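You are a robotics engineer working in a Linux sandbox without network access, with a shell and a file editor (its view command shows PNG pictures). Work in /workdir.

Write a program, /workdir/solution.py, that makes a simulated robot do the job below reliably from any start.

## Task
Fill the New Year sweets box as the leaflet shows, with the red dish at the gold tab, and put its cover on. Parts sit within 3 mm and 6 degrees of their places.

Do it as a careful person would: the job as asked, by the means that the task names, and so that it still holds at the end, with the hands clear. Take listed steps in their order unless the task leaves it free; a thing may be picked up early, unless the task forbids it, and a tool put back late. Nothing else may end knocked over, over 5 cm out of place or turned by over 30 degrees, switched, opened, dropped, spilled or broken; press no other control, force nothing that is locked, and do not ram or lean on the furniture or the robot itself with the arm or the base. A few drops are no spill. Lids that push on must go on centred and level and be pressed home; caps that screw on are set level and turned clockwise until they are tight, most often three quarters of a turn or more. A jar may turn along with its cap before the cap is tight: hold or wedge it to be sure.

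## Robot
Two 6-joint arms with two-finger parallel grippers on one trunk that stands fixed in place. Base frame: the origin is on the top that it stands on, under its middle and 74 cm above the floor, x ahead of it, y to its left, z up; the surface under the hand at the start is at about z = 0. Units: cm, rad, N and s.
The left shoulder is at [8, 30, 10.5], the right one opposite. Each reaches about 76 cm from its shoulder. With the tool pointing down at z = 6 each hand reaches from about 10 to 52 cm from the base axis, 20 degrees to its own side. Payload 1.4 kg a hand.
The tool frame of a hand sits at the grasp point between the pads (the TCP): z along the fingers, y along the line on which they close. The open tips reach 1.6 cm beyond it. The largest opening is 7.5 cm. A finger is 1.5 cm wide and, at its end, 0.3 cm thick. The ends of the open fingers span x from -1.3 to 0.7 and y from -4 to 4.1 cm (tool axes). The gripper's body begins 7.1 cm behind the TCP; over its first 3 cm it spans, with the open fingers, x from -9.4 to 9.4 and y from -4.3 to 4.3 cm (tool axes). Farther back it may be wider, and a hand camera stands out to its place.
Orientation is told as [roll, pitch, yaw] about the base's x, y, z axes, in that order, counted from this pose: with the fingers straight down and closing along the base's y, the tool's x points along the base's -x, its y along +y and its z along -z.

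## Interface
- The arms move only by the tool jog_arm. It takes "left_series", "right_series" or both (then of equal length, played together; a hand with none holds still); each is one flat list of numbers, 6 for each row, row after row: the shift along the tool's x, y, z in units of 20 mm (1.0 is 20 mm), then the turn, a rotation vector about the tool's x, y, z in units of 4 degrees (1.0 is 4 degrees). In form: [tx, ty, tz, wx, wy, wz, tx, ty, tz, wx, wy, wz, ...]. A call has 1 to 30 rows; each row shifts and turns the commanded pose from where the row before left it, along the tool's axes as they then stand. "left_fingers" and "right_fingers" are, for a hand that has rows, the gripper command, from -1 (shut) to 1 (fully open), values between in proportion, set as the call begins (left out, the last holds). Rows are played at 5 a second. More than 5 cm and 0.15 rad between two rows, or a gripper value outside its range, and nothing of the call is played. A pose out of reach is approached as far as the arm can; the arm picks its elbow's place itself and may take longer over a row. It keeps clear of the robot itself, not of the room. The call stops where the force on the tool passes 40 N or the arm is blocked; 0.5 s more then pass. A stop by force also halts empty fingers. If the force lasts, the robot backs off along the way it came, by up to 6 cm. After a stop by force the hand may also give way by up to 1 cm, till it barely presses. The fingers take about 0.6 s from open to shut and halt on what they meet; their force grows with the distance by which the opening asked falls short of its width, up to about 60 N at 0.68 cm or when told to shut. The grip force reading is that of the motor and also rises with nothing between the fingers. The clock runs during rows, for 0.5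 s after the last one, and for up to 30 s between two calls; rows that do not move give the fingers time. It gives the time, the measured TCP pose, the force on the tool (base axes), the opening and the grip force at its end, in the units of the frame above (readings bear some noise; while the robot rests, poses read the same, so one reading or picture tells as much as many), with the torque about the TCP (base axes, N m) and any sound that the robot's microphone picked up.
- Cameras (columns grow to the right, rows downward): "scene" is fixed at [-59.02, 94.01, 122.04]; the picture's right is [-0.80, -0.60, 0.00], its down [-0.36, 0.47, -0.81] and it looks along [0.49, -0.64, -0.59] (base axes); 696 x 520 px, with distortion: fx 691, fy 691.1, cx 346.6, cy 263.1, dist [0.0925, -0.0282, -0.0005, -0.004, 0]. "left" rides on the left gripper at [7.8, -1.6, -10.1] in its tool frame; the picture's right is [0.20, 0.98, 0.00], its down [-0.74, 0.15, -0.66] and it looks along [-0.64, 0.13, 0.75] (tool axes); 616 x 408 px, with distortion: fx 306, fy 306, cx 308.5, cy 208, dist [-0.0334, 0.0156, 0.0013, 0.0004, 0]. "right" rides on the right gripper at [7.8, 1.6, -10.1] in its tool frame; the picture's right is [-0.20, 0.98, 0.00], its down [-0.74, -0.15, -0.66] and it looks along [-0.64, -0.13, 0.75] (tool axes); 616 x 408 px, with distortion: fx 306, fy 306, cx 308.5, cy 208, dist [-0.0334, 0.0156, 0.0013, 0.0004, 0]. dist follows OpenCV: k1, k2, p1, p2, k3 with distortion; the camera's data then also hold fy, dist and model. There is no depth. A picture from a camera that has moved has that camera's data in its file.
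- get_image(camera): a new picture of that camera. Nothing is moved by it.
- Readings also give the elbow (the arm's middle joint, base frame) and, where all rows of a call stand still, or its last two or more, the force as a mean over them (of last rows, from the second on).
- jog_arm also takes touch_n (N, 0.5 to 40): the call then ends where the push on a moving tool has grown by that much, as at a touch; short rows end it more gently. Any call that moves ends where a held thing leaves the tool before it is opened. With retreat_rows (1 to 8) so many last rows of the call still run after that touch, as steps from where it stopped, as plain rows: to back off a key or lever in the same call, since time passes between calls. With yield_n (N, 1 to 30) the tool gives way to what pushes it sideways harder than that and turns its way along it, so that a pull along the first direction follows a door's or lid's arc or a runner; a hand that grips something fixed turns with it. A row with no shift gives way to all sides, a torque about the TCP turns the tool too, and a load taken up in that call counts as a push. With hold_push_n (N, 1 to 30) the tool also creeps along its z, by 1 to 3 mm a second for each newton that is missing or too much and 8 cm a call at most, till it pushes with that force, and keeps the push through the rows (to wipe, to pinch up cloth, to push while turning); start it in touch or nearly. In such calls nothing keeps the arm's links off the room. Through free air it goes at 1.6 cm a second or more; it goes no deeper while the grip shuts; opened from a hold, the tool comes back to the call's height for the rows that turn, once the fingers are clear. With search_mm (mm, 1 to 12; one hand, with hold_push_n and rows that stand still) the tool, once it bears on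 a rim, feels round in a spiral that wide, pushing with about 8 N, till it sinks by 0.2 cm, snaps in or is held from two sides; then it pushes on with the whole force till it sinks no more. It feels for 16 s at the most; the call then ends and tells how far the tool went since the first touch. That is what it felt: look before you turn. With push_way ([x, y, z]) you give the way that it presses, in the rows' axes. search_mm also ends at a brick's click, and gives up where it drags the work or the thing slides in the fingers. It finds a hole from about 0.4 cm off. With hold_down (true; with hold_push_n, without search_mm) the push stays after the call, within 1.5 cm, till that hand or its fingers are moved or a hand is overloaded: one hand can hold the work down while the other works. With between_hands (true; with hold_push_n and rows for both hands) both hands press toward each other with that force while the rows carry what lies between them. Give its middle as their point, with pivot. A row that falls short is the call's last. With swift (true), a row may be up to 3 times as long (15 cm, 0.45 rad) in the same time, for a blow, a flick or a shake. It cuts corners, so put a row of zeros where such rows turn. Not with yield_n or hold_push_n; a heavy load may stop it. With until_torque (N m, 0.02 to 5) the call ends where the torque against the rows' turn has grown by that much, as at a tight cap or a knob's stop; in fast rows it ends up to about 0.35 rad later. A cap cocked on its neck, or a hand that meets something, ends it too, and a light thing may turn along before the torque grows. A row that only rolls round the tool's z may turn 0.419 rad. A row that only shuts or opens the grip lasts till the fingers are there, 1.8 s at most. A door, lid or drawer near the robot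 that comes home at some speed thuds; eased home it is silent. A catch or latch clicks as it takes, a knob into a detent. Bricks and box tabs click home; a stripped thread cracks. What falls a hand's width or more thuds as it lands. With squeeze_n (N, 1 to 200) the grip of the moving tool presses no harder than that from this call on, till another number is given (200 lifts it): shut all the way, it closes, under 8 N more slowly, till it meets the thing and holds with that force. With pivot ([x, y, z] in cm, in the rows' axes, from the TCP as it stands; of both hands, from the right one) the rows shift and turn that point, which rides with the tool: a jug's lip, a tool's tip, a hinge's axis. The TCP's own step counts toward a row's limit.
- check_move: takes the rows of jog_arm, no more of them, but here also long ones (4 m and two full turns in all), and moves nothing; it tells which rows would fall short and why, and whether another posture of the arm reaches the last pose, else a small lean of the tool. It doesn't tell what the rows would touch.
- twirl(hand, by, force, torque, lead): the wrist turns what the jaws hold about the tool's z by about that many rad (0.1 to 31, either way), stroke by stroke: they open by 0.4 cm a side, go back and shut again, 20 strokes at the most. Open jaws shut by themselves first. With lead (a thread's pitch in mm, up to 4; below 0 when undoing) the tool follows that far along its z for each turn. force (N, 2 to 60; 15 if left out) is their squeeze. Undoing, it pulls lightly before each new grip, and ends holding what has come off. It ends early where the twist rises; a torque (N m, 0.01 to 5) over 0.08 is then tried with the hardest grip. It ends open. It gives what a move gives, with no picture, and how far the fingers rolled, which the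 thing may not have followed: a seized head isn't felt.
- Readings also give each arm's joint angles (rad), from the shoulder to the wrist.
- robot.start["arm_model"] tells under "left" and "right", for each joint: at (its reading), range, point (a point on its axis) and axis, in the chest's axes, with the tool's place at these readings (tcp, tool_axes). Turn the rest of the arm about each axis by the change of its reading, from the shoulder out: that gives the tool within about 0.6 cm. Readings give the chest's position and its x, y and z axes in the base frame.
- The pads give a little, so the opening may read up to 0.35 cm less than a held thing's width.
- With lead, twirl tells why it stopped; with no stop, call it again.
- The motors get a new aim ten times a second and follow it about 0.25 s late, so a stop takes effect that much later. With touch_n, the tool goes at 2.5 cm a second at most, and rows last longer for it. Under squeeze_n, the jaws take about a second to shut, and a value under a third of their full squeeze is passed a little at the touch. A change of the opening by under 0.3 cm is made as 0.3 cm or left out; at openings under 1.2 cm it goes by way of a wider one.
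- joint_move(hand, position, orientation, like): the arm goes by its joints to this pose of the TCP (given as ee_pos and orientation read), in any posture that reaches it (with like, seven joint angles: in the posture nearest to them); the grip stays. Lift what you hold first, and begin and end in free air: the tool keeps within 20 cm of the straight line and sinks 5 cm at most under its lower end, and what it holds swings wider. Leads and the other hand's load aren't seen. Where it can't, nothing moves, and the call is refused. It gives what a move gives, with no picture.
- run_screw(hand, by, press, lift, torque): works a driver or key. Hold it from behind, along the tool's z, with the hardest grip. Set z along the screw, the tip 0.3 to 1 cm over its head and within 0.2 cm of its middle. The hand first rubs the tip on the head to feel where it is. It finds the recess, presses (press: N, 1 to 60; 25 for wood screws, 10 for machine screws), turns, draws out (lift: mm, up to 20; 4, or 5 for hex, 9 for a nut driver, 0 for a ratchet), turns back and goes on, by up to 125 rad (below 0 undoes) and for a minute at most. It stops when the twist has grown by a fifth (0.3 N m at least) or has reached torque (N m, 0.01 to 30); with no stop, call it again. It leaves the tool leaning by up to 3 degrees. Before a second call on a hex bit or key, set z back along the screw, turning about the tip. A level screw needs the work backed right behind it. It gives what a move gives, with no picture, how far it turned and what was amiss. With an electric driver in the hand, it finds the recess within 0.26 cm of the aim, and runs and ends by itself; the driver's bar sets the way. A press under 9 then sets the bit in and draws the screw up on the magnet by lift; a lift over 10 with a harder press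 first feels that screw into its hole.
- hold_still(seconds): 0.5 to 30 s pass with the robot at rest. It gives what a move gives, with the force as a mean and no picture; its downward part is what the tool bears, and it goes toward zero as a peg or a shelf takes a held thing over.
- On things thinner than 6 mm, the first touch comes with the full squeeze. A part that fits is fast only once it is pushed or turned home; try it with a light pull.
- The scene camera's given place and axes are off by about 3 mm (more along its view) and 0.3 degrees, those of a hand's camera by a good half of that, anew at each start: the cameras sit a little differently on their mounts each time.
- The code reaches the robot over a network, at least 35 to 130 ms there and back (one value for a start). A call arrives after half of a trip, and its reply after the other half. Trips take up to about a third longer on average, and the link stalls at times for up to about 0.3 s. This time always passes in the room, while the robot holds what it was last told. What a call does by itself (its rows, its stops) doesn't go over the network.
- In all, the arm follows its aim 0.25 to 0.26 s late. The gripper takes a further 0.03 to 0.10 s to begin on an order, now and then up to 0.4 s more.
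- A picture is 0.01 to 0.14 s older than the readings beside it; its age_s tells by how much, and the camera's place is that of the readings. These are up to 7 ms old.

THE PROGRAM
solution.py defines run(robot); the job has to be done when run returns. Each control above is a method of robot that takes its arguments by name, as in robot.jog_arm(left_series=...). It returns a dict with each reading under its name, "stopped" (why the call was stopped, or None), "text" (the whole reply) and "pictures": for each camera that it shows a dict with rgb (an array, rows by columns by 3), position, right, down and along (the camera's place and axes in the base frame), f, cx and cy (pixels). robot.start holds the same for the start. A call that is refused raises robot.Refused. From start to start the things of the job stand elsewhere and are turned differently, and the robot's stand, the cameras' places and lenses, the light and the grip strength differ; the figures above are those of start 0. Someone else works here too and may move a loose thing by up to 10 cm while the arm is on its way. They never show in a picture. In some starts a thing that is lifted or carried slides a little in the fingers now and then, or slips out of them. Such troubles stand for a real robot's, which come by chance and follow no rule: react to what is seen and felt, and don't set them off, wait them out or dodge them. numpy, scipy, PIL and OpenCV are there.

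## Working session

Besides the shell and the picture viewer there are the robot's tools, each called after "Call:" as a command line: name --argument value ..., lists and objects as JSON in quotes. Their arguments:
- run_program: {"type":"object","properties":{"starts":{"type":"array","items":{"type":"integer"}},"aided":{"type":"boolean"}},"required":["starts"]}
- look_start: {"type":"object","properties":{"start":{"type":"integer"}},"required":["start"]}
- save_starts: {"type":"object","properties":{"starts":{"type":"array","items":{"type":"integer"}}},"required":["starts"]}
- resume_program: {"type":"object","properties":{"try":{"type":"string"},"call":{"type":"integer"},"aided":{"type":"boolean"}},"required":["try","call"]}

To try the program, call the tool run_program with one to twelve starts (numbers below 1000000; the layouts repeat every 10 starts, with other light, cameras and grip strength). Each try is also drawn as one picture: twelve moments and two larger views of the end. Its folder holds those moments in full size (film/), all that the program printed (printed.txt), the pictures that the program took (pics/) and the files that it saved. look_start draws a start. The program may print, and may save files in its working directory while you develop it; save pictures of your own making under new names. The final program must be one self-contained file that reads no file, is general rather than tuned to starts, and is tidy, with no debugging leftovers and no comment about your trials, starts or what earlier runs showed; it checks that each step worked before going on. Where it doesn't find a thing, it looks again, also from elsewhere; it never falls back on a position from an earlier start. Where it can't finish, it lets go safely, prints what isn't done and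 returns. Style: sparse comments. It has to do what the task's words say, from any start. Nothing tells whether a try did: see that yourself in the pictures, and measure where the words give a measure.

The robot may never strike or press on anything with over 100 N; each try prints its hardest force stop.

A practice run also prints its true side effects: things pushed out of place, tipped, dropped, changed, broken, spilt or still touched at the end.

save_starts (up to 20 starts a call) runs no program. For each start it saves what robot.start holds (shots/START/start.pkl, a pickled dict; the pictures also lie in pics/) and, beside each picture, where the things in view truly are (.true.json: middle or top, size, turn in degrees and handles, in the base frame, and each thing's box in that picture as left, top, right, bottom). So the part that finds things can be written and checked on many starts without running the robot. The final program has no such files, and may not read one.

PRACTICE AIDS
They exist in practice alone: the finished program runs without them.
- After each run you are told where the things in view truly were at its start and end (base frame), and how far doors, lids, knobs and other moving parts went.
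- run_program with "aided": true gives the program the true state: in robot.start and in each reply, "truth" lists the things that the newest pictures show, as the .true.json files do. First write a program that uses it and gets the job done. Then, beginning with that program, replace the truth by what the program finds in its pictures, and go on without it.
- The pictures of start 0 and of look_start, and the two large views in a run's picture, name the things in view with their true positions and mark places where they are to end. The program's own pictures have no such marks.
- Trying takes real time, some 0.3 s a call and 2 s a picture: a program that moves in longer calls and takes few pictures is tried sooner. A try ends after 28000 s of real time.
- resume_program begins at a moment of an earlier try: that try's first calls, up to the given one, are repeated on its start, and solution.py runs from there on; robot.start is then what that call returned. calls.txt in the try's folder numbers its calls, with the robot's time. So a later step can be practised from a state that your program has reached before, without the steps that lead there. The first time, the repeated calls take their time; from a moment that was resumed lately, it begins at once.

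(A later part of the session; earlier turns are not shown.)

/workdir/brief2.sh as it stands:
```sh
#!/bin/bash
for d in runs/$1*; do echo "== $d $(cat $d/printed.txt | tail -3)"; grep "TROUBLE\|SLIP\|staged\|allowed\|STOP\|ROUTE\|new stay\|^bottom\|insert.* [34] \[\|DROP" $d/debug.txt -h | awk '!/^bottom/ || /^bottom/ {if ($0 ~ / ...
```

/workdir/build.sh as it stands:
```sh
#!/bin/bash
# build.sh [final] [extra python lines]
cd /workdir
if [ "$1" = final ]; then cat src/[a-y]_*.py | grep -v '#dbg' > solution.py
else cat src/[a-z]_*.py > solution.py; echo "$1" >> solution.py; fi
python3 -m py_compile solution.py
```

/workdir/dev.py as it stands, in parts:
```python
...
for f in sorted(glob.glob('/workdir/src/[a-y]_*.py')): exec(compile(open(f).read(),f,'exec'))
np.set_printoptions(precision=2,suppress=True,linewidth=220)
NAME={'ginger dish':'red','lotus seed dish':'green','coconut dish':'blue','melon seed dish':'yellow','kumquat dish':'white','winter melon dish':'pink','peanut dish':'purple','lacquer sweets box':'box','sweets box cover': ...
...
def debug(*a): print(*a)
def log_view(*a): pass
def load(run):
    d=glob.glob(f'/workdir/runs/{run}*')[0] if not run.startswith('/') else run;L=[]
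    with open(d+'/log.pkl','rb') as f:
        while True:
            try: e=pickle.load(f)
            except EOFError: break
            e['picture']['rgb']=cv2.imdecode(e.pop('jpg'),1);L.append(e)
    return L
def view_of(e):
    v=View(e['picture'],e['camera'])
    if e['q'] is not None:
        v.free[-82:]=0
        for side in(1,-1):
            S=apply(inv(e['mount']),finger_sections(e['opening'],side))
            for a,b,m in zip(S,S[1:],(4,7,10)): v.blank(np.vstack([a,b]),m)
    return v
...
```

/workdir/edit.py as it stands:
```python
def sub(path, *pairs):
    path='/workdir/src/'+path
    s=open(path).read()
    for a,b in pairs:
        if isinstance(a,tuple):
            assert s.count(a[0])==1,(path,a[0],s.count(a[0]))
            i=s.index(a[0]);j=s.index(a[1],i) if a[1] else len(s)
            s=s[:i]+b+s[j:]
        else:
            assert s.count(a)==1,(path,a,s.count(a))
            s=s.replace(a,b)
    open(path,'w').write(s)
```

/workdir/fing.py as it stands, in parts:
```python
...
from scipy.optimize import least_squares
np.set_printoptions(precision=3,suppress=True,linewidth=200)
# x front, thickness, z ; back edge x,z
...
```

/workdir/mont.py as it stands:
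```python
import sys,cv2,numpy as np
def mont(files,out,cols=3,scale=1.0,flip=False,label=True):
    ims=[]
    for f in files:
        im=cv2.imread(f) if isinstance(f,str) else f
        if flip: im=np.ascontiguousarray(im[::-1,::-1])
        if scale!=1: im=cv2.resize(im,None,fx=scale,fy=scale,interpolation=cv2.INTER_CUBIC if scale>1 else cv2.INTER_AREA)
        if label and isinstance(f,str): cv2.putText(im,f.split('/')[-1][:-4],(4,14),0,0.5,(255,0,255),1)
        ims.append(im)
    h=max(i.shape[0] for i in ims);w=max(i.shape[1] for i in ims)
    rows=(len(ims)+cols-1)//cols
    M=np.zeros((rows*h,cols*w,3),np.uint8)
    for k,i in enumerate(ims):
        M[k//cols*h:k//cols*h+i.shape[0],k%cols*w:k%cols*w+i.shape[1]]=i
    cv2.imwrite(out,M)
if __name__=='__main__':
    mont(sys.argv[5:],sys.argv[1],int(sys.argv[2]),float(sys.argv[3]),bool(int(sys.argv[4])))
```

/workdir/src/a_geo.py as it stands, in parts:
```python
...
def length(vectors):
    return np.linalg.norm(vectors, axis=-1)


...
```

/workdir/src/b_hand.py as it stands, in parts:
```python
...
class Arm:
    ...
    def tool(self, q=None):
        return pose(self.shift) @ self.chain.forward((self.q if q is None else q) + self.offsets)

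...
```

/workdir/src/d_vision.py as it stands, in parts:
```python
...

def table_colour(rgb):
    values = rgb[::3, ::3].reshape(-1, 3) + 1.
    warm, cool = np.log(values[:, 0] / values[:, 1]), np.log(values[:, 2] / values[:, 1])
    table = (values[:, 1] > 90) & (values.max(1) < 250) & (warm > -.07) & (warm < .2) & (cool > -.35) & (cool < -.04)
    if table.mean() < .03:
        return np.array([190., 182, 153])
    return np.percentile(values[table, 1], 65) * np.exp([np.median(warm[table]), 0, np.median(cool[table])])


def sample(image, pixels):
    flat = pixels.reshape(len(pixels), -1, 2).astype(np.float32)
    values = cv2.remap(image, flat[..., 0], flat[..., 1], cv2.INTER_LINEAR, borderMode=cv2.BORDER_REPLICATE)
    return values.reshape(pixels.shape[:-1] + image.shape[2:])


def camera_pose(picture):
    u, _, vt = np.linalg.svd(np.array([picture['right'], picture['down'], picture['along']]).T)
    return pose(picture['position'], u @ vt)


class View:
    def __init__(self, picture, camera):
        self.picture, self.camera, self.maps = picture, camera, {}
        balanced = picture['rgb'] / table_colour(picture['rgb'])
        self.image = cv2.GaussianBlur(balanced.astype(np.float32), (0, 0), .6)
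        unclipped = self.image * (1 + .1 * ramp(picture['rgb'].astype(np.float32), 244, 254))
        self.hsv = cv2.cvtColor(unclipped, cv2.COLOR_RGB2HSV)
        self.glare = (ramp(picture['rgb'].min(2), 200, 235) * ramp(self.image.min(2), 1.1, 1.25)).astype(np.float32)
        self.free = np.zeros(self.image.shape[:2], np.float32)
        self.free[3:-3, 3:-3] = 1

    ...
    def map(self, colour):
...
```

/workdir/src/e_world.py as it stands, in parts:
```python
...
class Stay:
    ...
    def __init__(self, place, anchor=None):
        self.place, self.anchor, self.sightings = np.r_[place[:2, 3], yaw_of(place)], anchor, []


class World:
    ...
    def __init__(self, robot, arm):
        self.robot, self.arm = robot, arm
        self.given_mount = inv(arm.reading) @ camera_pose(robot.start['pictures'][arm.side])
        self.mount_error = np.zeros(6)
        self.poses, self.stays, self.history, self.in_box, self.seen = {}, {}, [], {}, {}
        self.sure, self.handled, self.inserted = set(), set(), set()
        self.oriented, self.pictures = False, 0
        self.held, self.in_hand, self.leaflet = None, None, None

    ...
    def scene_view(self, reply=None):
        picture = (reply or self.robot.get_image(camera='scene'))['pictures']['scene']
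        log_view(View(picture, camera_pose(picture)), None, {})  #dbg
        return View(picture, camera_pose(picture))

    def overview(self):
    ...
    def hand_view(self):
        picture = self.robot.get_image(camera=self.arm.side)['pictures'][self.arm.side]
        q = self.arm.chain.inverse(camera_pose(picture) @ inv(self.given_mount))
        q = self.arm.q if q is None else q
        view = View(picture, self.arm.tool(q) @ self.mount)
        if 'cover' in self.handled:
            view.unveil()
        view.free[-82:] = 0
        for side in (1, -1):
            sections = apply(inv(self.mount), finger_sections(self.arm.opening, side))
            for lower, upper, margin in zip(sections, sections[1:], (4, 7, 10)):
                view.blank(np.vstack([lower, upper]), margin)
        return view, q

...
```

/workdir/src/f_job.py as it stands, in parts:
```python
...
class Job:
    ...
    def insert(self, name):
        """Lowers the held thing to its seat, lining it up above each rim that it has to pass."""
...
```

```bash
cd /workdir && python3 - <<'EOF'
from edit import sub
sub('d_vision.py',
(("def table_colour(rgb):","def sample("),'''def tints(rgb):
    """For a sample of the unclipped bright pixels: their green, and the logarithms of red and blue over it."""
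    values = rgb[::3, ::3].reshape(-1, 3) + 1.
    values = values[(values[:, 1] > .5 * np.percentile(values[:, 1], 80)) & (values.max(1) < 250)]
    return values[:, 1], np.log(values[:, ::2] / values[:, 1:2])


def prevailing_colour(rgb):
    """The commonest bright colour: in a camera's first picture, that of the table."""
    green, tint = tints(rgb)
    counts, warm, cool = np.histogram2d(*tint.T, 140, [(-.7, .7), (-.9, .5)])
    row, column = np.unravel_index(cv2.GaussianBlur(counts, (0, 0), 2.).argmax(), counts.shape)
    return np.percentile(green, 65) * np.exp([warm[row], 0, cool[column]])


def table_colour(rgb, expected):
    green, tint = tints(rgb)
    table = (np.abs(tint - np.log(expected[::2] / expected[1]) - [.02, -.02]) < [.135, .155]).all(1)
    if table.sum() < 800:
        return expected
    return np.percentile(green[table], 65) * np.exp(np.insert(np.median(tint[table], 0), 1, 0))


'''),
("""    def __init__(self, picture, camera):
""","""    def __init__(self, picture, camera, table):
"""),
("table_colour(picture['rgb'])","table_colour(picture['rgb'], table)"))
sub('e_world.py',
("""        self.mount_error = np.zeros(6)
""","""        self.mount_error = np.zeros(6)
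        self.table = {camera: prevailing_colour(picture['rgb']) for camera, picture in robot.start['pictures'].items()}
"""),
("""        log_view(View(picture, camera_pose(picture)), None, {})  #dbg
        return View(picture, camera_pose(picture))
""","""        log_view(View(picture, camera_pose(picture), self.table['scene']), None, {})  #dbg
        return View(picture, camera_pose(picture), self.table['scene'])
"""),
("View(picture, self.arm.tool(q) @ self.mount)","View(picture, self.arm.tool(q) @ self.mount, self.table[self.arm.side])"))
EOF
cat > t35.py <<'EOF'
from dev import *
import os,re
def old(rgb):
    values = rgb[::3, ::3].reshape(-1, 3) + 1.
    warm, cool = np.log(values[:, 0] / values[:, 1]), np.log(values[:, 2] / values[:, 1])
    table = (values[:, 1] > 90) & (values.max(1) < 250) & (warm > -.07) & (warm < .2) & (cool > -.35) & (cool < -.04)
    if table.mean() < .03: return np.array([190., 182, 153])
    return np.percentile(values[table, 1], 65) * np.exp([np.median(warm[table]), 0, np.median(cool[table])])
ch=lambda t:np.r_[np.log(t[::2]/t[1]),np.log(t[1])]
for d in sorted(glob.glob('runs/04[34]*')):
    fs=sorted(glob.glob(d+'/pics/*right.png')); rd=lambda f:cv2.imread(f)[...,::-1]
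    e=prevailing_colour(rd(fs[0])); D=np.array([[ch(table_colour(r,e)),ch(old(r))] for r in map(rd,fs[::3])])
    print(d[-6:],e.round(),len(D),'new-old max',np.abs(D[:,0]-D[:,1]).max(0).round(3),'new sd',D[:,0].std(0).round(3),'old sd',D[:,1].std(0).round(3))
EOF
sed -i 's/precision=2/precision=3/' dev.py; python3 t35.py; sed -i 's/precision=3/precision=2/' dev.py
```

```text
830110 [173. 175. 151.] 31 new-old max [0.018 0.021 0.046] new sd [0.007 0.007 0.052] old sd [0.004 0.007 0.049]
841221 [208. 200. 169.] 28 new-old max [0.001 0.001 0.006] new sd [0.009 0.006 0.058] old sd [0.009 0.006 0.058]
852332 [229. 216. 177.] 29 new-old max [0.002 0.003 0.01 ] new sd [0.006 0.009 0.035] old sd [0.006 0.009 0.036]
863443 [224. 203. 173.] 29 new-old max [0.003 0.004 0.005] new sd [0.009 0.006 0.027] old sd [0.009 0.006 0.026]
874554 [220. 209. 166.] 27 new-old max [0.001 0.003 0.009] new sd [0.005 0.007 0.059] old sd [0.005 0.007 0.057]
885665 [181. 172. 147.] 30 new-old max [0.    0.002 0.012] new sd [0.007 0.006 0.053] old sd [0.007 0.006 0.052]
896776 [205. 189. 149.] 34 new-old max [0.006 0.003 0.01 ] new sd [0.008 0.007 0.067] old sd [0.009 0.007 0.066]
907887 [211. 203. 168.] 27 new-old max [0.001 0.001 0.01 ] new sd [0.007 0.006 0.049] old sd [0.007 0.006 0.048]
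918998 [175. 168. 139.] 30 new-old max [0.    0.002 0.011] new sd [0.006 0.008 0.072] old sd [0.006 0.008 0.072]
929109 [223. 206. 169.] 26 new-old max [0.004 0.009 0.016] new sd [0.007 0.007 0.046] old sd [0.007 0.007 0.045]
935247 [207. 195. 161.] 26 new-old max [0.001 0.001 0.005] new sd [0.007 0.007 0.047] old sd [0.007 0.007 0.047]
946353 [182. 184. 155.] 27 new-old max [0.005 0.004 0.012] new sd [0.005 0.006 0.056] old sd [0.004 0.006 0.054]
456781 [201. 199. 170.] 28 new-old max [0.005 0.002 0.017] new sd [0.009 0.007 0.063] old sd [0.008 0.007 0.062]
567896 [196. 188. 162.] 32 new-old max [0.002 0.002 0.01 ] new sd [0.007 0.006 0.056] old sd [0.007 0.006 0.055]
951370 [187. 224. 201.] 4 new-old max [0.222 0.08  0.264] new sd [0.001 0.004 0.022] old sd [0. 0. 0.]
957481 [214. 202. 159.] 29 new-old max [0.004 0.025 0.099] new sd [0.011 0.009 0.031] old sd [0.011 0.01  0.038]
962592 [194. 186. 158.] 29 new-old max [0.003 0.002 0.01 ] new sd [0.006 0.008 0.071] old sd [0.006 0.007 0.07 ]
968603 [202. 190. 159.] 27 new-old max [0.003 0.001 0.006] new sd [0.005 0.007 0.05 ] old sd [0.006 0.007 0.049]
973714 [219. 213. 171.] 27 new-old max [0.001 0.001 0.01 ] new sd [0.007 0.007 0.042] old sd [0.007 0.007 0.042]
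979825 [176. 171. 141.] 28 new-old max [0.001 0.004 0.012] new sd [0.004 0.007 0.047] old sd [0.004 0.007 0.046]
984936 [224. 215. 178.] 27 new-old max [0.    0.001 0.005] new sd [0.007 0.006 0.06 ] old sd [0.007 0.006 0.059]
989047 [211. 203. 166.] 27 new-old max [0.001 0.001 0.01 ] new sd [0.008 0.007 0.064] old sd [0.008 0.007 0.062]
993158 [199. 193. 168.] 29 new-old max [0.003 0.005 0.014] new sd [0.007 0.011 0.055] old sd [0.007 0.01  0.056]
997269 [211. 211. 185.] 32 new-old max [0.015 0.012 0.02 ] new sd [0.008 0.007 0.049] old sd [0.007 0.007 0.052]
```

Call:
save_starts --starts '[1020,1021,1022,1023,1024,1025,1026,1027,1028,1029,1030,1031,1032,1033,1034,1035,1036,1037,1038,1039]'

```text
shots/1020: start.pkl, pics/000_scene.true.json, pics/000_right.true.json, pics/000_left.true.json
shots/1021: start.pkl, pics/000_scene.true.json, pics/000_right.true.json, pics/000_left.true.json
shots/1022: start.pkl, pics/000_scene.true.json, pics/000_right.true.json, pics/000_left.true.json
shots/1023: start.pkl, pics/000_scene.true.json, pics/000_right.true.json, pics/000_left.true.json
shots/1024: start.pkl, pics/000_scene.true.json, pics/000_right.true.json, pics/000_left.true.json
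shots/1025: start.pkl, pics/000_scene.true.json, pics/000_right.true.json, pics/000_left.true.json
shots/1026: start.pkl, pics/000_scene.true.json, pics/000_right.true.json, pics/000_left.true.json
shots/1027: start.pkl, pics/000_scene.true.json, pics/000_right.true.json, pics/000_left.true.json
shots/1028: start.pkl, pics/000_scene.true.json, pics/000_right.true.json, pics/000_left.true.json
shots/1029: start.pkl, pics/000_scene.true.json, pics/000_right.true.json, pics/000_left.true.json
shots/1030: start.pkl, pics/000_scene.true.json, pics/000_right.true.json, pics/000_left.true.json
shots/1031: start.pkl, pics/000_scene.true.json, pics/000_right.true.json, pics/000_left.true.json
shots/1032: start.pkl, pics/000_scene.true.json, pics/000_right.true.json, pics/000_left.true.json
shots/1033: start.pkl, pics/000_scene.true.json, pics/000_right.true.json, pics/000_left.true.json
shots/1034: start.pkl, pics/000_scene.true.json, pics/000_right.true.json, pics/000_left.true.json
shots/1035: start.pkl, pics/000_scene.true.json, pics/000_right.true.json, pics/000_left.true.json
shots/1036: start.pkl, pics/000_scene.true.json, pics/000_right.true.json, pics/000_left.true.json
shots/1037: start.pkl, pics/000_scene.true.json, pics/000_right.true.json, pics/000_left.true.json
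shots/1038: start.pkl, pics/000_scene.true.json, pics/000_right.true.json, pics/000_left.true.json
shots/1039: start.pkl, pics/000_scene.true.json, pics/000_right.true.json, pics/000_left.true.json
```

Call:
save_starts --starts '[1040,1041,1042,1043,1044,1045,1046,1047,1048,1049,1050,1051,1052,1053,1054,1055,1056,1057,1058,1059]'

```text
shots/1040: start.pkl, pics/000_scene.true.json, pics/000_right.true.json, pics/000_left.true.json
shots/1041: start.pkl, pics/000_scene.true.json, pics/000_right.true.json, pics/000_left.true.json
shots/1042: start.pkl, pics/000_scene.true.json, pics/000_right.true.json, pics/000_left.true.json
shots/1043: start.pkl, pics/000_scene.true.json, pics/000_right.true.json, pics/000_left.true.json
shots/1044: start.pkl, pics/000_scene.true.json, pics/000_right.true.json, pics/000_left.true.json
shots/1045: start.pkl, pics/000_scene.true.json, pics/000_right.true.json, pics/000_left.true.json
shots/1046: start.pkl, pics/000_scene.true.json, pics/000_right.true.json, pics/000_left.true.json
shots/1047: start.pkl, pics/000_scene.true.json, pics/000_right.true.json, pics/000_left.true.json
shots/1048: start.pkl, pics/000_scene.true.json, pics/000_right.true.json, pics/000_left.true.json
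shots/1049: start.pkl, pics/000_scene.true.json, pics/000_right.true.json, pics/000_left.true.json
shots/1050: start.pkl, pics/000_scene.true.json, pics/000_right.true.json, pics/000_left.true.json
shots/1051: start.pkl, pics/000_scene.true.json, pics/000_right.true.json, pics/000_left.true.json
shots/1052: start.pkl, pics/000_scene.true.json, pics/000_right.true.json, pics/000_left.true.json
shots/1053: start.pkl, pics/000_scene.true.json, pics/000_right.true.json, pics/000_left.true.json
shots/1054: start.pkl, pics/000_scene.true.json, pics/000_right.true.json, pics/000_left.true.json
shots/1055: start.pkl, pics/000_scene.true.json, pics/000_right.true.json, pics/000_left.true.json
shots/1056: start.pkl, pics/000_scene.true.json, pics/000_right.true.json, pics/000_left.true.json
shots/1057: start.pkl, pics/000_scene.true.json, pics/000_right.true.json, pics/000_left.true.json
shots/1058: start.pkl, pics/000_scene.true.json, pics/000_right.true.json, pics/000_left.true.json
shots/1059: start.pkl, pics/000_scene.true.json, pics/000_right.true.json, pics/000_left.true.json
```

Call:
save_starts --starts '[1060,1061,1062,1063,1064,1065,1066,1067,1068,1069,1070,1071,1072,1073,1074,1075,1076,1077,1078,1079]'

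```text
shots/1060: start.pkl, pics/000_scene.true.json, pics/000_right.true.json, pics/000_left.true.json
shots/1061: start.pkl, pics/000_scene.true.json, pics/000_right.true.json, pics/000_left.true.json
shots/1062: start.pkl, pics/000_scene.true.json, pics/000_right.true.json, pics/000_left.true.json
shots/1063: start.pkl, pics/000_scene.true.json, pics/000_right.true.json, pics/000_left.true.json
shots/1064: start.pkl, pics/000_scene.true.json, pics/000_right.true.json, pics/000_left.true.json
shots/1065: start.pkl, pics/000_scene.true.json, pics/000_right.true.json, pics/000_left.true.json
shots/1066: start.pkl, pics/000_scene.true.json, pics/000_right.true.json, pics/000_left.true.json
shots/1067: start.pkl, pics/000_scene.true.json, pics/000_right.true.json, pics/000_left.true.json
shots/1068: start.pkl, pics/000_scene.true.json, pics/000_right.true.json, pics/000_left.true.json
shots/1069: start.pkl, pics/000_scene.true.json, pics/000_right.true.json, pics/000_left.true.json
shots/1070: start.pkl, pics/000_scene.true.json, pics/000_right.true.json, pics/000_left.true.json
shots/1071: start.pkl, pics/000_scene.true.json, pics/000_right.true.json, pics/000_left.true.json
shots/1072: start.pkl, pics/000_scene.true.json, pics/000_right.true.json, pics/000_left.true.json
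shots/1073: start.pkl, pics/000_scene.true.json, pics/000_right.true.json, pics/000_left.true.json
shots/1074: start.pkl, pics/000_scene.true.json, pics/000_right.true.json, pics/000_left.true.json
shots/1075: start.pkl, pics/000_scene.true.json, pics/000_right.true.json, pics/000_left.true.json
shots/1076: start.pkl, pics/000_scene.true.json, pics/000_right.true.json, pics/000_left.true.json
shots/1077: start.pkl, pics/000_scene.true.json, pics/000_right.true.json, pics/000_left.true.json
shots/1078: start.pkl, pics/000_scene.true.json, pics/000_right.true.json, pics/000_left.true.json
shots/1079: start.pkl, pics/000_scene.true.json, pics/000_right.true.json, pics/000_left.true.json
```

Call:
save_starts --starts '[1080,1081,1082,1083,1084,1085,1086,1087,1088,1089,1090,1091,1092,1093,1094,1095,1096,1097,1098,1099]'

```text
shots/1080: start.pkl, pics/000_scene.true.json, pics/000_right.true.json, pics/000_left.true.json
shots/1081: start.pkl, pics/000_scene.true.json, pics/000_right.true.json, pics/000_left.true.json
shots/1082: start.pkl, pics/000_scene.true.json, pics/000_right.true.json, pics/000_left.true.json
shots/1083: start.pkl, pics/000_scene.true.json, pics/000_right.true.json, pics/000_left.true.json
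shots/1084: start.pkl, pics/000_scene.true.json, pics/000_right.true.json, pics/000_left.true.json
shots/1085: start.pkl, pics/000_scene.true.json, pics/000_right.true.json, pics/000_left.true.json
shots/1086: start.pkl, pics/000_scene.true.json, pics/000_right.true.json, pics/000_left.true.json
shots/1087: start.pkl, pics/000_scene.true.json, pics/000_right.true.json, pics/000_left.true.json
shots/1088: start.pkl, pics/000_scene.true.json, pics/000_right.true.json, pics/000_left.true.json
shots/1089: start.pkl, pics/000_scene.true.json, pics/000_right.true.json, pics/000_left.true.json
shots/1090: start.pkl, pics/000_scene.true.json, pics/000_right.true.json, pics/000_left.true.json
shots/1091: start.pkl, pics/000_scene.true.json, pics/000_right.true.json, pics/000_left.true.json
shots/1092: start.pkl, pics/000_scene.true.json, pics/000_right.true.json, pics/000_left.true.json
shots/1093: start.pkl, pics/000_scene.true.json, pics/000_right.true.json, pics/000_left.true.json
shots/1094: start.pkl, pics/000_scene.true.json, pics/000_right.true.json, pics/000_left.true.json
shots/1095: start.pkl, pics/000_scene.true.json, pics/000_right.true.json, pics/000_left.true.json
shots/1096: start.pkl, pics/000_scene.true.json, pics/000_right.true.json, pics/000_left.true.json
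shots/1097: start.pkl, pics/000_scene.true.json, pics/000_right.true.json, pics/000_left.true.json
shots/1098: start.pkl, pics/000_scene.true.json, pics/000_right.true.json, pics/000_left.true.json
shots/1099: start.pkl, pics/000_scene.true.json, pics/000_right.true.json, pics/000_left.true.json
```

Call:
save_starts --starts '[1100,1101,1102,1103,1104,1105,1106,1107,1108,1109,1110,1111,1112,1113,1114,1115,1116,1117,1118,1119]'

```text
shots/1100: start.pkl, pics/000_scene.true.json, pics/000_right.true.json, pics/000_left.true.json
shots/1101: start.pkl, pics/000_scene.true.json, pics/000_right.true.json, pics/000_left.true.json
shots/1102: start.pkl, pics/000_scene.true.json, pics/000_right.true.json, pics/000_left.true.json
shots/1103: start.pkl, pics/000_scene.true.json, pics/000_right.true.json, pics/000_left.true.json
shots/1104: start.pkl, pics/000_scene.true.json, pics/000_right.true.json, pics/000_left.true.json
shots/1105: start.pkl, pics/000_scene.true.json, pics/000_right.true.json, pics/000_left.true.json
shots/1106: start.pkl, pics/000_scene.true.json, pics/000_right.true.json, pics/000_left.true.json
shots/1107: start.pkl, pics/000_scene.true.json, pics/000_right.true.json, pics/000_left.true.json
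shots/1108: start.pkl, pics/000_scene.true.json, pics/000_right.true.json, pics/000_left.true.json
shots/1109: start.pkl, pics/000_scene.true.json, pics/000_right.true.json, pics/000_left.true.json
shots/1110: start.pkl, pics/000_scene.true.json, pics/000_right.true.json, pics/000_left.true.json
shots/1111: start.pkl, pics/000_scene.true.json, pics/000_right.true.json, pics/000_left.true.json
shots/1112: start.pkl, pics/000_scene.true.json, pics/000_right.true.json, pics/000_left.true.json
shots/1113: start.pkl, pics/000_scene.true.json, pics/000_right.true.json, pics/000_left.true.json
shots/1114: start.pkl, pics/000_scene.true.json, pics/000_right.true.json, pics/000_left.true.json
shots/1115: start.pkl, pics/000_scene.true.json, pics/000_right.true.json, pics/000_left.true.json
shots/1116: start.pkl, pics/000_scene.true.json, pics/000_right.true.json, pics/000_left.true.json
shots/1117: start.pkl, pics/000_scene.true.json, pics/000_right.true.json, pics/000_left.true.json
shots/1118: start.pkl, pics/000_scene.true.json, pics/000_right.true.json, pics/000_left.true.json
shots/1119: start.pkl, pics/000_scene.true.json, pics/000_right.true.json, pics/000_left.true.json
```

Call:
save_starts --starts '[1120,1121,1122,1123,1124,1125,1126,1127,1128,1129,1130,1131,1132,1133,1134,1135,1136,1137,1138,1139]'

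```text
shots/1120: start.pkl, pics/000_scene.true.json, pics/000_right.true.json, pics/000_left.true.json
shots/1121: start.pkl, pics/000_scene.true.json, pics/000_right.true.json, pics/000_left.true.json
shots/1122: start.pkl, pics/000_scene.true.json, pics/000_right.true.json, pics/000_left.true.json
shots/1123: start.pkl, pics/000_scene.true.json, pics/000_right.true.json, pics/000_left.true.json
shots/1124: start.pkl, pics/000_scene.true.json, pics/000_right.true.json, pics/000_left.true.json
shots/1125: start.pkl, pics/000_scene.true.json, pics/000_right.true.json, pics/000_left.true.json
shots/1126: start.pkl, pics/000_scene.true.json, pics/000_right.true.json, pics/000_left.true.json
shots/1127: start.pkl, pics/000_scene.true.json, pics/000_right.true.json, pics/000_left.true.json
shots/1128: start.pkl, pics/000_scene.true.json, pics/000_right.true.json, pics/000_left.true.json
shots/1129: start.pkl, pics/000_scene.true.json, pics/000_right.true.json, pics/000_left.true.json
shots/1130: start.pkl, pics/000_scene.true.json, pics/000_right.true.json, pics/000_left.true.json
shots/1131: start.pkl, pics/000_scene.true.json, pics/000_right.true.json, pics/000_left.true.json
shots/1132: start.pkl, pics/000_scene.true.json, pics/000_right.true.json, pics/000_left.true.json
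shots/1133: start.pkl, pics/000_scene.true.json, pics/000_right.true.json, pics/000_left.true.json
shots/1134: start.pkl, pics/000_scene.true.json, pics/000_right.true.json, pics/000_left.true.json
shots/1135: start.pkl, pics/000_scene.true.json, pics/000_right.true.json, pics/000_left.true.json
shots/1136: start.pkl, pics/000_scene.true.json, pics/000_right.true.json, pics/000_left.true.json
shots/1137: start.pkl, pics/000_scene.true.json, pics/000_right.true.json, pics/000_left.true.json
shots/1138: start.pkl, pics/000_scene.true.json, pics/000_right.true.json, pics/000_left.true.json
shots/1139: start.pkl, pics/000_scene.true.json, pics/000_right.true.json, pics/000_left.true.json
```

```bash
cd /workdir && python3 t34.py | head -17; python3 - <<'EOF'
import sys; sys.path.insert(0,'/workdir')
from dev import *
import re,os
S=pickle.load(open('casts2.pkl','rb')); worst=[]
for d in sorted(glob.glob('runs/*'))+glob.glob('shots/*'):
    s=int(re.findall(r'\d+',d)[-1])
    if s not in S or not os.path.exists(d+'/pics/000_right.png'): continue
    for c,cam in enumerate(('right','scene')):
        t=prevailing_colour(cv2.imread(f'{d}/pics/000_{cam}.png')[...,::-1]); worst.append((round(float(length(np.log(t[::2]/t[1])-S[s][c][:2])),3),s,cam))
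    del S[s]
print(sorted(worst)[-4:])
EOF
```

```text
363
right
   warm med 0.05 lo [(951370, -0.17), (1124, -0.11), (1110, -0.08)] hi [(72, 0.1), (68, 0.1), (58, 0.11)]
   cool med -0.17 lo [(5183, -0.26), (1034, -0.25), (1117, -0.25)] hi [(1061, -0.1), (1110, -0.06), (1124, -0.04)]
   bright med 201.0 lo [(9, 148.0), (115, 161.0), (20077, 165.0)] hi [(81, 236.0), (1110, 238.0), (1064, 241.0)]
   share med 0.77 lo [(1113, 0.58), (53333, 0.63), (123457, 0.64)] hi [(951370, 0.9), (1124, 0.91), (1066, 0.91)]
   noise med 1.6 lo [(54, 0.88), (53366, 0.89), (30, 0.9)] hi [(65, 2.86), (53311, 2.89), (131, 2.89)]
   sharp med 1.89 lo [(1115, 1.6), (1122, 1.61), (132, 1.62)] hi [(63, 2.19), (1048, 2.2), (53333, 2.24)]
   clipped med 0.0 lo [(50, 0.0), (1011, 0.0), (1049, 0.0)] hi [(957481, 0.18), (76, 0.19), (58, 0.24)]
scene
   warm med 0.04 lo [(31100, -0.07), (973714, -0.07), (929109, -0.05)] hi [(1074, 0.12), (77, 0.21), (138, 0.21)]
   cool med -0.17 lo [(1117, -0.29), (138, -0.27), (26, -0.27)] hi [(31100, -0.08), (67, -0.08), (1069, -0.07)]
   bright med 204.0 lo [(53322, 153.0), (1116, 171.0), (1032, 172.0)] hi [(31, 234.0), (42233, 240.0), (234567, 243.0)]
   share med 0.69 lo [(10, 0.4), (40, 0.52), (1090, 0.53)] hi [(133, 0.86), (638943, 0.87), (31133, 0.87)]
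   noise med 1.68 lo [(1069, 0.94), (56, 0.95), (234567, 0.96)] hi [(1060, 3.01), (31100, 3.05), (1067, 3.07)]
   sharp med 2.06 lo [(1075, 1.84), (14, 1.85), (1008, 1.86)] hi [(1065, 2.27), (1053, 2.27), (638943, 2.31)]
   clipped med 0.0 lo [(1066, 0.0), (1036, 0.0), (70, 0.0)] hi [(10, 0.29), (1117, 0.29), (68, 0.31)]
[(0.016, 993158, 'scene'), (0.016, 997269, 'scene'), (0.021, 18, 'scene'), (0.075, 1069, 'scene')]
```

```bash
cd /workdir && cat > inject3.py <<'EOF'
_run = run
def run(robot):
    import zlib
    key = zlib.crc32(robot.start['pictures']['right']['rgb'].tobytes())
    t = prevailing_colour(robot.start['pictures']['right']['rgb']); warm, cool = np.log(t[::2] / t[1])
    if warm > .03:
        gain = np.exp([.24 - warm, 0, -.3 - cool]); gain /= gain[0] ** .7
        def cast(reply):
            for name, p in reply['pictures'].items():
                if name == 'right': p['rgb'] = (p['rgb'] * gain).clip(0, 255).astype(np.uint8)
            return reply
        class R:
            start = cast(robot.start)
            def __getattr__(s, k): return getattr(robot, k)
            def get_image(s, **k): return cast(robot.get_image(**k))
        debug('CAST', gain); return _run(R())
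    _run(robot)
EOF
./build.sh "$(cat inject3.py)" && sed -i "s/v=View(e\['picture'\],e\['camera'\])/v=View(e['picture'],e['camera'],e.get('table',prevailing_colour(e['picture']['rgb'])))/" dev.py
```

```text
(no output)
```

Call:
run_program --starts '[951370,1124,1110,1064,1117,1069,1115,1113]'

```text
start 951370: the program ran to its end; ended at 441 s after 343 calls; force stops 0; side effects: none; picture: runs/052_start951370/film.png
truly, at the start (base frame, cm): lacquer sweets box middle [29.0, -21.0, 1.5], turned -87.0 degrees; ginger dish middle [29.8, -64.0, 1.6], turned -102.0 degrees; lotus seed dish middle [47.0, -45.7, 1.6], turned 178.0 degrees; coconut dish middle [17.7, -42.3, 1.6], turned -175.0 degrees; melon seed dish middle [46.6, -62.1, 1.6], turned 4.0 degrees; kumquat dish middle [4.6, -59.8, 1.6], turned -125.0 degrees; winter melon dish middle [33.2, -43.4, 1.6], turned -106.0 degrees; peanut dish middle [50.0, -9.0, 2.5], turned -89.0 degrees; sweets box cover middle [28.5, 11.9, 4.2], turned -177.0 degrees
truly, at the end (base frame, cm): lacquer sweets box middle [25.9, -25.9, 1.5], turned -88.0 degrees; ginger dish middle [18.5, -26.2, 2.6], turned 92.0 degrees; lotus seed dish middle [22.9, -33.2, 2.6], turned 153.0 degrees; coconut dish middle [31.1, -32.9, 2.6], turned -148.0 degrees; melon seed dish middle [35.0, -25.7, 2.6], turned -88.0 degrees; kumquat dish middle [30.6, -18.5, 2.6], turned -27.0 degrees; winter melon dish middle [22.3, -18.9, 2.6], turned 33.0 degrees; peanut dish middle [26.8, -25.9, 3.5], turned -122.0 degrees; sweets box cover middle [26.8, -25.9, 5.2], turned 111.0 degrees; leaflet middle [65.2, -28.0, 13.3], turned -90.0 degrees; folded pink t-shirt middle [25.3, 90.7, 5.2], turned -90.0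 degrees; folded white t-shirt middle [26.0, 90.7, 3.1], turned -89.0 degrees; folded blue t-shirt middle [24.7, 91.3, 1.0], turned -91.0 degrees

start 1124: the program ran to its end; ended at 398 s after 325 calls; force stops 0; side effects: none; picture: runs/052_start1124/film.png
truly, at the start (base frame, cm): lacquer sweets box middle [29.7, -23.9, 1.5], turned -178.0 degrees; ginger dish middle [30.3, -64.0, 1.6], turned -89.0 degrees; lotus seed dish middle [46.0, -49.6, 1.6], turned -109.0 degrees; coconut dish middle [17.8, -52.4, 1.6], turned 11.0 degrees; melon seed dish middle [50.6, -64.3, 1.6], turned -156.0 degrees; kumquat dish middle [14.7, -64.8, 1.6], turned -152.0 degrees; winter melon dish middle [34.5, -50.7, 1.6], turned -88.0 degrees; peanut dish middle [50.3, -14.0, 2.5], turned -86.0 degrees; sweets box cover middle [39.3, 10.4, 4.2], turned -71.0 degrees
truly, at the end (base frame, cm): lacquer sweets box middle [29.7, -23.9, 1.5], turned -178.0 degrees; ginger dish middle [29.4, -16.4, 2.6], turned 2.0 degrees; lotus seed dish middle [22.4, -21.0, 2.6], turned 62.0 degrees; coconut dish middle [22.7, -29.1, 2.6], turned 122.0 degrees; melon seed dish middle [30.0, -33.0, 2.6], turned -178.0 degrees; kumquat dish middle [36.9, -28.7, 2.6], turned -118.0 degrees; winter melon dish middle [36.7, -20.3, 2.6], turned -58.0 degrees; peanut dish middle [29.7, -24.8, 3.5], turned -91.0 degrees; sweets box cover middle [29.8, -24.8, 5.2], turned -106.0 degrees; leaflet middle [66.2, -28.8, 13.3], turned -90.0 degrees; folded pink t-shirt middle [25.3, 90.7, 5.2], turned -90.0 degrees; folded white t-shirt middle [26.0, 90.7, 3.1], turned -89.0 degrees; folded blue t-shirt middle [24.7, 91.3, 1.0], turned -91.0 degrees

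start 1110: the program ran to its end; ended at 428 s after 344 calls; force stops 0; side effects: none; picture: runs/052_start1110/film.png
truly, at the start (base frame, cm): lacquer sweets box middle [29.0, -21.0, 1.5], turned -87.0 degrees; ginger dish middle [29.8, -64.0, 1.6], turned -102.0 degrees; lotus seed dish middle [47.0, -45.7, 1.6], turned 178.0 degrees; coconut dish middle [17.7, -42.3, 1.6], turned -175.0 degrees; melon seed dish middle [46.6, -62.1, 1.6], turned 4.0 degrees; kumquat dish middle [4.6, -59.8, 1.6], turned -125.0 degrees; winter melon dish middle [33.2, -43.4, 1.6], turned -106.0 degrees; peanut dish middle [50.0, -9.0, 2.5], turned -89.0 degrees; sweets box cover middle [28.5, 11.9, 4.2], turned -177.0 degrees
truly, at the end (base frame, cm): lacquer sweets box middle [29.0, -21.0, 1.5], turned -87.0 degrees; ginger dish middle [21.7, -21.5, 2.6], turned 93.0 degrees; lotus seed dish middle [26.1, -28.4, 2.6], turned 153.0 degrees; coconut dish middle [34.3, -27.8, 2.6], turned -148.0 degrees; melon seed dish middle [38.1, -20.5, 2.6], turned -87.0 degrees; kumquat dish middle [33.7, -13.6, 2.6], turned -27.0 degrees; winter melon dish middle [25.4, -14.0, 2.6], turned 33.0 degrees; peanut dish middle [29.9, -21.0, 3.5], turned -90.0 degrees; sweets box cover middle [29.9, -21.0, 5.2], turned 143.0 degrees; leaflet middle [65.2, -28.0, 13.3], turned -90.0 degrees; folded pink t-shirt middle [25.3, 90.7, 5.2], turned -90.0 degrees; folded white t-shirt middle [26.0, 90.7, 3.1], turned -89.0 degrees; folded blue t-shirt middle [24.7, 91.3, 1.0], turned -91.0 degrees

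start 1064: the program ran to its end; ended at 426 s after 331 calls; force stops 0; side effects: none; picture: runs/052_start1064/film.png
truly, at the start (base frame, cm): lacquer sweets box middle [29.7, -23.9, 1.5], turned -178.0 degrees; ginger dish middle [30.3, -64.0, 1.6], turned -89.0 degrees; lotus seed dish middle [46.0, -49.6, 1.6], turned -109.0 degrees; coconut dish middle [17.8, -52.4, 1.6], turned 11.0 degrees; melon seed dish middle [50.6, -64.3, 1.6], turned -156.0 degrees; kumquat dish middle [14.7, -64.8, 1.6], turned -152.0 degrees; winter melon dish middle [34.5, -50.7, 1.6], turned -88.0 degrees; peanut dish middle [50.3, -14.0, 2.5], turned -86.0 degrees; sweets box cover middle [39.3, 10.4, 4.2], turned -71.0 degrees
truly, at the end (base frame, cm): lacquer sweets box middle [29.7, -23.9, 1.5], turned -178.0 degrees; ginger dish middle [29.3, -16.6, 2.6], turned 2.0 degrees; lotus seed dish middle [22.4, -20.9, 2.6], turned 62.0 degrees; coconut dish middle [22.6, -29.1, 2.6], turned 122.0 degrees; melon seed dish middle [29.9, -33.0, 2.6], turned -178.0 degrees; kumquat dish middle [37.0, -28.7, 2.6], turned -118.0 degrees; winter melon dish middle [36.8, -20.3, 2.6], turned -58.0 degrees; peanut dish middle [29.6, -24.8, 3.5], turned -96.0 degrees; sweets box cover middle [29.7, -24.8, 5.2], turned -111.0 degrees; leaflet middle [66.2, -28.8, 13.3], turned -90.0 degrees; folded pink t-shirt middle [25.3, 90.7, 5.2], turned -90.0 degrees; folded white t-shirt middle [26.0, 90.7, 3.1], turned -89.0 degrees; folded blue t-shirt middle [24.7, 91.3, 1.0], turned -91.0 degrees

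start 1117: the program ran to its end; ended at 419 s after 346 calls; force stops 0; side effects: none; picture: runs/052_start1117/film.png
truly, at the start (base frame, cm): lacquer sweets box middle [30.3, -24.3, 1.5], turned -91.0 degrees; ginger dish middle [22.9, -74.8, 1.6], turned -14.0 degrees; lotus seed dish middle [45.2, -47.2, 1.6], turned -91.0 degrees; coconut dish middle [20.3, -46.0, 1.6], turned -99.0 degrees; melon seed dish middle [41.5, -64.5, 1.6], turned -88.0 degrees; kumquat dish middle [11.4, -60.4, 1.6], turned -19.0 degrees; winter melon dish middle [31.0, -50.1, 1.6], turned -91.0 degrees; peanut dish middle [50.3, -12.8, 2.5], turned -93.0 degrees; sweets box cover middle [38.3, 9.4, 4.2], turned -82.0 degrees
truly, at the end (base frame, cm): lacquer sweets box middle [30.3, -24.3, 1.5], turned -91.0 degrees; ginger dish middle [23.0, -24.1, 2.6], turned 89.0 degrees; lotus seed dish middle [27.0, -31.4, 2.6], turned 150.0 degrees; coconut dish middle [35.4, -31.6, 2.6], turned -151.0 degrees; melon seed dish middle [39.5, -24.6, 2.6], turned -91.0 degrees; kumquat dish middle [35.5, -17.4, 2.6], turned -31.0 degrees; winter melon dish middle [27.3, -17.2, 2.6], turned 29.0 degrees; peanut dish middle [31.3, -24.4, 3.5], turned -97.0 degrees; sweets box cover middle [31.3, -24.4, 5.2], turned -126.0 degrees; leaflet middle [66.0, -23.6, 13.3], turned -90.0 degrees; folded pink t-shirt middle [25.3, 90.7, 5.2], turned -90.0 degrees; folded white t-shirt middle [26.0, 90.7, 3.1], turned -89.0 degrees; folded blue t-shirt middle [24.7, 91.3, 1.0], turned -91.0 degrees

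start 1069: the program ran to its end; ended at 474 s after 362 calls; force stops 0; side effects: none; picture: runs/052_start1069/film.png
truly, at the start (base frame, cm): lacquer sweets box middle [27.5, -21.4, 1.5], turned -89.0 degrees; ginger dish middle [30.6, -63.4, 1.6], turned -85.0 degrees; lotus seed dish middle [46.8, -45.7, 1.6], turned 81.0 degrees; coconut dish middle [17.7, -43.2, 1.6], turned 30.0 degrees; melon seed dish middle [44.5, -60.6, 1.6], turned -176.0 degrees; kumquat dish middle [12.8, -64.8, 1.6], turned -23.0 degrees; winter melon dish middle [33.4, -46.3, 1.6], turned -89.0 degrees; peanut dish middle [49.1, -15.3, 2.5], turned -83.0 degrees; sweets box cover middle [36.7, 12.7, 4.2], turned -175.0 degrees
truly, at the end (base frame, cm): lacquer sweets box middle [27.5, -21.4, 1.5], turned -89.0 degrees; ginger dish middle [20.2, -21.5, 2.6], turned 91.0 degrees; lotus seed dish middle [24.3, -28.7, 2.6], turned 151.0 degrees; coconut dish middle [32.7, -28.6, 2.6], turned -149.0 degrees; melon seed dish middle [36.7, -21.3, 2.6], turned -89.0 degrees; kumquat dish middle [32.4, -14.3, 2.6], turned -29.0 degrees; winter melon dish middle [24.2, -14.4, 2.6], turned 31.0 degrees; peanut dish middle [28.5, -21.4, 3.5], turned -83.0 degrees; sweets box cover middle [28.4, -21.5, 5.2], turned 162.0 degrees; leaflet middle [66.0, -19.7, 13.3], turned -90.0 degrees; folded pink t-shirt middle [25.3, 90.7, 5.2], turned -90.0 degrees; folded white t-shirt middle [26.0, 90.7, 3.1], turned -89.0 degrees; folded blue t-shirt middle [24.7, 91.3, 1.0], turned -91.0 degrees
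Trying the blue part again: it has slipped out of the fingers.

start 1115: the program ran to its end; ended at 432 s after 332 calls; force stops 0; side effects: none; picture: runs/052_start1115/film.png
truly, at the start (base frame, cm): lacquer sweets box middle [29.1, -25.0, 1.5], turned -86.0 degrees; ginger dish middle [29.8, -63.4, 1.6], turned -84.0 degrees; lotus seed dish middle [42.2, -48.6, 1.6], turned -86.0 degrees; coconut dish middle [20.0, -47.0, 1.6], turned -87.0 degrees; melon seed dish middle [47.3, -72.9, 1.6], turned 23.0 degrees; kumquat dish middle [15.4, -62.9, 1.6], turned -131.0 degrees; winter melon dish middle [30.2, -47.2, 1.6], turned -92.0 degrees; peanut dish middle [50.0, -18.0, 2.5], turned -92.0 degrees; sweets box cover middle [36.3, 12.1, 4.2], turned -67.0 degrees
truly, at the end (base frame, cm): lacquer sweets box middle [29.1, -25.0, 1.5], turned -86.0 degrees; ginger dish middle [21.8, -25.6, 2.6], turned 94.0 degrees; lotus seed dish middle [26.2, -32.4, 2.6], turned 154.0 degrees; coconut dish middle [34.5, -31.9, 2.6], turned -146.0 degrees; melon seed dish middle [38.2, -24.5, 2.6], turned -86.0 degrees; kumquat dish middle [33.6, -17.6, 2.6], turned -26.0 degrees; winter melon dish middle [25.3, -18.0, 2.6], turned 34.0 degrees; peanut dish middle [30.0, -25.0, 3.5], turned -93.0 degrees; sweets box cover middle [30.0, -25.0, 5.2], turned -108.0 degrees; leaflet middle [65.7, -27.8, 13.3], turned -90.0 degrees; folded pink t-shirt middle [25.3, 90.7, 5.2], turned -90.0 degrees; folded white t-shirt middle [26.0, 90.7, 3.1], turned -89.0 degrees; folded blue t-shirt middle [24.7, 91.3, 1.0], turned -91.0 degrees

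start 1113: the program ran to its end; ended at 483 s after 358 calls; force stops 0; side effects: none; picture: runs/052_start1113/film.png
truly, at the start (base frame, cm): lacquer sweets box middle [29.1, -21.5, 1.5], turned -88.0 degrees; ginger dish middle [31.1, -72.0, 1.6], turned 84.0 degrees; lotus seed dish middle [45.9, -47.5, 1.6], turned -104.0 degrees; coconut dish middle [10.6, -46.8, 1.6], turned 34.0 degrees; melon seed dish middle [60.5, -60.1, 1.6], turned 11.0 degrees; kumquat dish middle [8.1, -65.8, 1.6], turned 144.0 degrees; winter melon dish middle [31.4, -52.1, 1.6], turned -83.0 degrees; peanut dish middle [49.9, -10.9, 2.5], turned -87.0 degrees; sweets box cover middle [36.0, 12.7, 4.2], turned 72.0 degrees; leaflet middle [65.7, -26.6, 13.3], turned -90.0 degrees
truly, at the end (base frame, cm): lacquer sweets box middle [29.1, -21.5, 1.5], turned -88.0 degrees; ginger dish middle [21.8, -21.8, 2.6], turned 91.0 degrees; lotus seed dish middle [26.2, -28.7, 2.6], turned 153.0 degrees; coconut dish middle [34.4, -28.6, 2.6], turned -148.0 degrees; melon seed dish middle [38.3, -21.2, 2.6], turned -88.0 degrees; kumquat dish middle [33.9, -14.2, 2.6], turned -28.0 degrees; winter melon dish middle [25.7, -14.5, 2.6], turned 32.0 degrees; peanut dish middle [30.0, -21.5, 3.5], turned -84.0 degrees; sweets box cover middle [29.9, -21.6, 5.2], turned 33.0 degrees; leaflet middle [65.7, -26.6, 13.3], turned -90.0 degrees; folded pink t-shirt middle [25.3, 90.7, 5.2], turned -90.0 degrees; folded white t-shirt middle [26.0, 90.7, 3.1], turned -89.0 degrees; folded blue t-shirt middle [24.7, 91.3, 1.0], turned -91.0 degrees
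```

```bash
cd /workdir && ./brief2.sh 052 | cut -c1-120; grep -H CAST runs/052*/debug.txt; grep -v 'sought\|arrive\|lower\|follow' runs/052_start951370/debug.txt | grep -n -B7 -A5 'new stay box' | cut -c1-170; for d in runs/052*; do echo $d $(grep -m1 'STATE red' $d/debug.txt) $(grep '^tab' $d/debug.txt | head -4 | tr '\n' ' '); done | cut -c1-220
```

```text
== runs/052_start1064 
  new stay white 7.93
  staged 5.95
insert 2.65 3 [-0.53 -0.28 16.61] [0.01 0.22 0.  ] 1.48
== runs/052_start1069 Trying the blue part again: it has slipped out of the fingers.
STOP stopped in row 9 (right hand): the held thing left the tool; the commanded pose is now the measured one [] [ 18.91 
SLIPPED blue it has slipped out of the fingers
  staged 4.53
== runs/052_start1110 
  staged 5.62
  new stay yellow 5.22
  staged 5.57
== runs/052_start1113 
  staged 7.79
== runs/052_start1115 
  new stay pink 8.04
  staged 7.04
insert 3.5 3 [-0.53 -0.49 24.72] [-0.18 -0.01  0.  ] 2.52
== runs/052_start1117 
  staged 5.75
insert 2.65 3 [-0.69  0.14 17.67] [ 0.17  0.2  -0.09] 0.26
== runs/052_start1124 
  staged 5.93
== runs/052_start951370 
  new stay box 5.78
  staged 5.62
runs/052_start1069/debug.txt:CAST [1.06 0.88 0.79]
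runs/052_start1113/debug.txt:CAST [1.04 0.91 0.85]
runs/052_start1115/debug.txt:CAST [1.06 0.88 0.82]
runs/052_start1117/debug.txt:CAST [1.05 0.9  0.87]
2-leaflet 0.09
3-tab [0. 0. 0. 0. 0. 0.]
4-LOOK 2 t 13.3 tcp [ 26.29 -21.63  14.45] box:0.95/247
5-tab [0.   0.   0.   0.77 0.   0.  ]
6-LOOK 3 t 17.0 tcp [ 29.61 -22.72  14.64] box:0.80/234
7-LOOK 4 t 23.1 tcp [ 27.44 -18.19  14.75] box:0.91/246
8-LOOK 5 t 26.9 tcp [ 29.51 -20.83  13.54] box:0.94/203 green:0.79/61
9:  new stay box 5.78
10-tab [0. 0. 0. 0. 0. 0.]
11-LOOK 6 t 29.6 tcp [ 21.17 -21.2   10.53] box:0.90/258 pink:0.76/117
12-tab [0.39 0.   0.   0.   0.   0.  ]
13-LOOK 7 t 35.9 tcp [ 27.94 -27.61  14.81] box:0.80/217 purple:0.68/77
14-LOOK 8 t 45.1 tcp [ 18.72 -43.62  14.51] box:0.95/64 green:0.69/97 blue:0.98/107 white:0.85/120 pink:0.83/129
runs/052_start1064 STATE red clock 44.2 pictures 7 tab [0. 0. 0.79 0. 0. 0. ]
runs/052_start1069 STATE red clock 46.3 pictures 8 tab [0. 0. 0. 0. 0. 0.] tab [0. 0. 0. 0.76 0. 0. ]
runs/052_start1110 STATE red clock 54.4 pictures 9 tab [0. 0. 0. 0. 0. 0.] tab [0. 0. 0. 0.88 0. 0. ]
runs/052_start1113 STATE red clock 92.7 pictures 15 tab [0. 0. 0. 0. 0. 0.] tab [0. 0. 0. 0.96 0. 0. ]
runs/052_start1115 STATE red clock 42.1 pictures 7 tab [0. 0. 0. 0. 0. 0.] tab [0. 0. 0. 0.99 0. 0. ]
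runs/052_start1117 STATE red clock 43.8 pictures 8 tab [0. 0. 0. 0. 0. 0.] tab [0. 0. 0. 0.97 0. 0. ]
runs/052_start1124 STATE red clock 49.0 pictures 8 tab [0. 0. 0.69 0. 0. 0. ]
runs/052_start951370 STATE red clock 68.9 pictures 10 tab [0. 0. 0. 0. 0. 0.] tab [0. 0. 0. 0.77 0. 0. ] tab [0. 0. 0. 0. 0. 0.] tab [0.39 0. 0. 0. 0. 0. ]
```

```bash
cd /workdir && ./build.sh final && grep -n '.\{126,\}' solution.py; grep -c 'debug\|dbg\|pickle\|open(\|save_state\|log_view\|truth' solution.py; cp solution.py old/solution_053.py; rm -rf old/src_053; cp -r src old/src_053; md5sum solution.py
```

```text
0
b4bb5659e32ee1278f8e133925ec544e  solution.py
```

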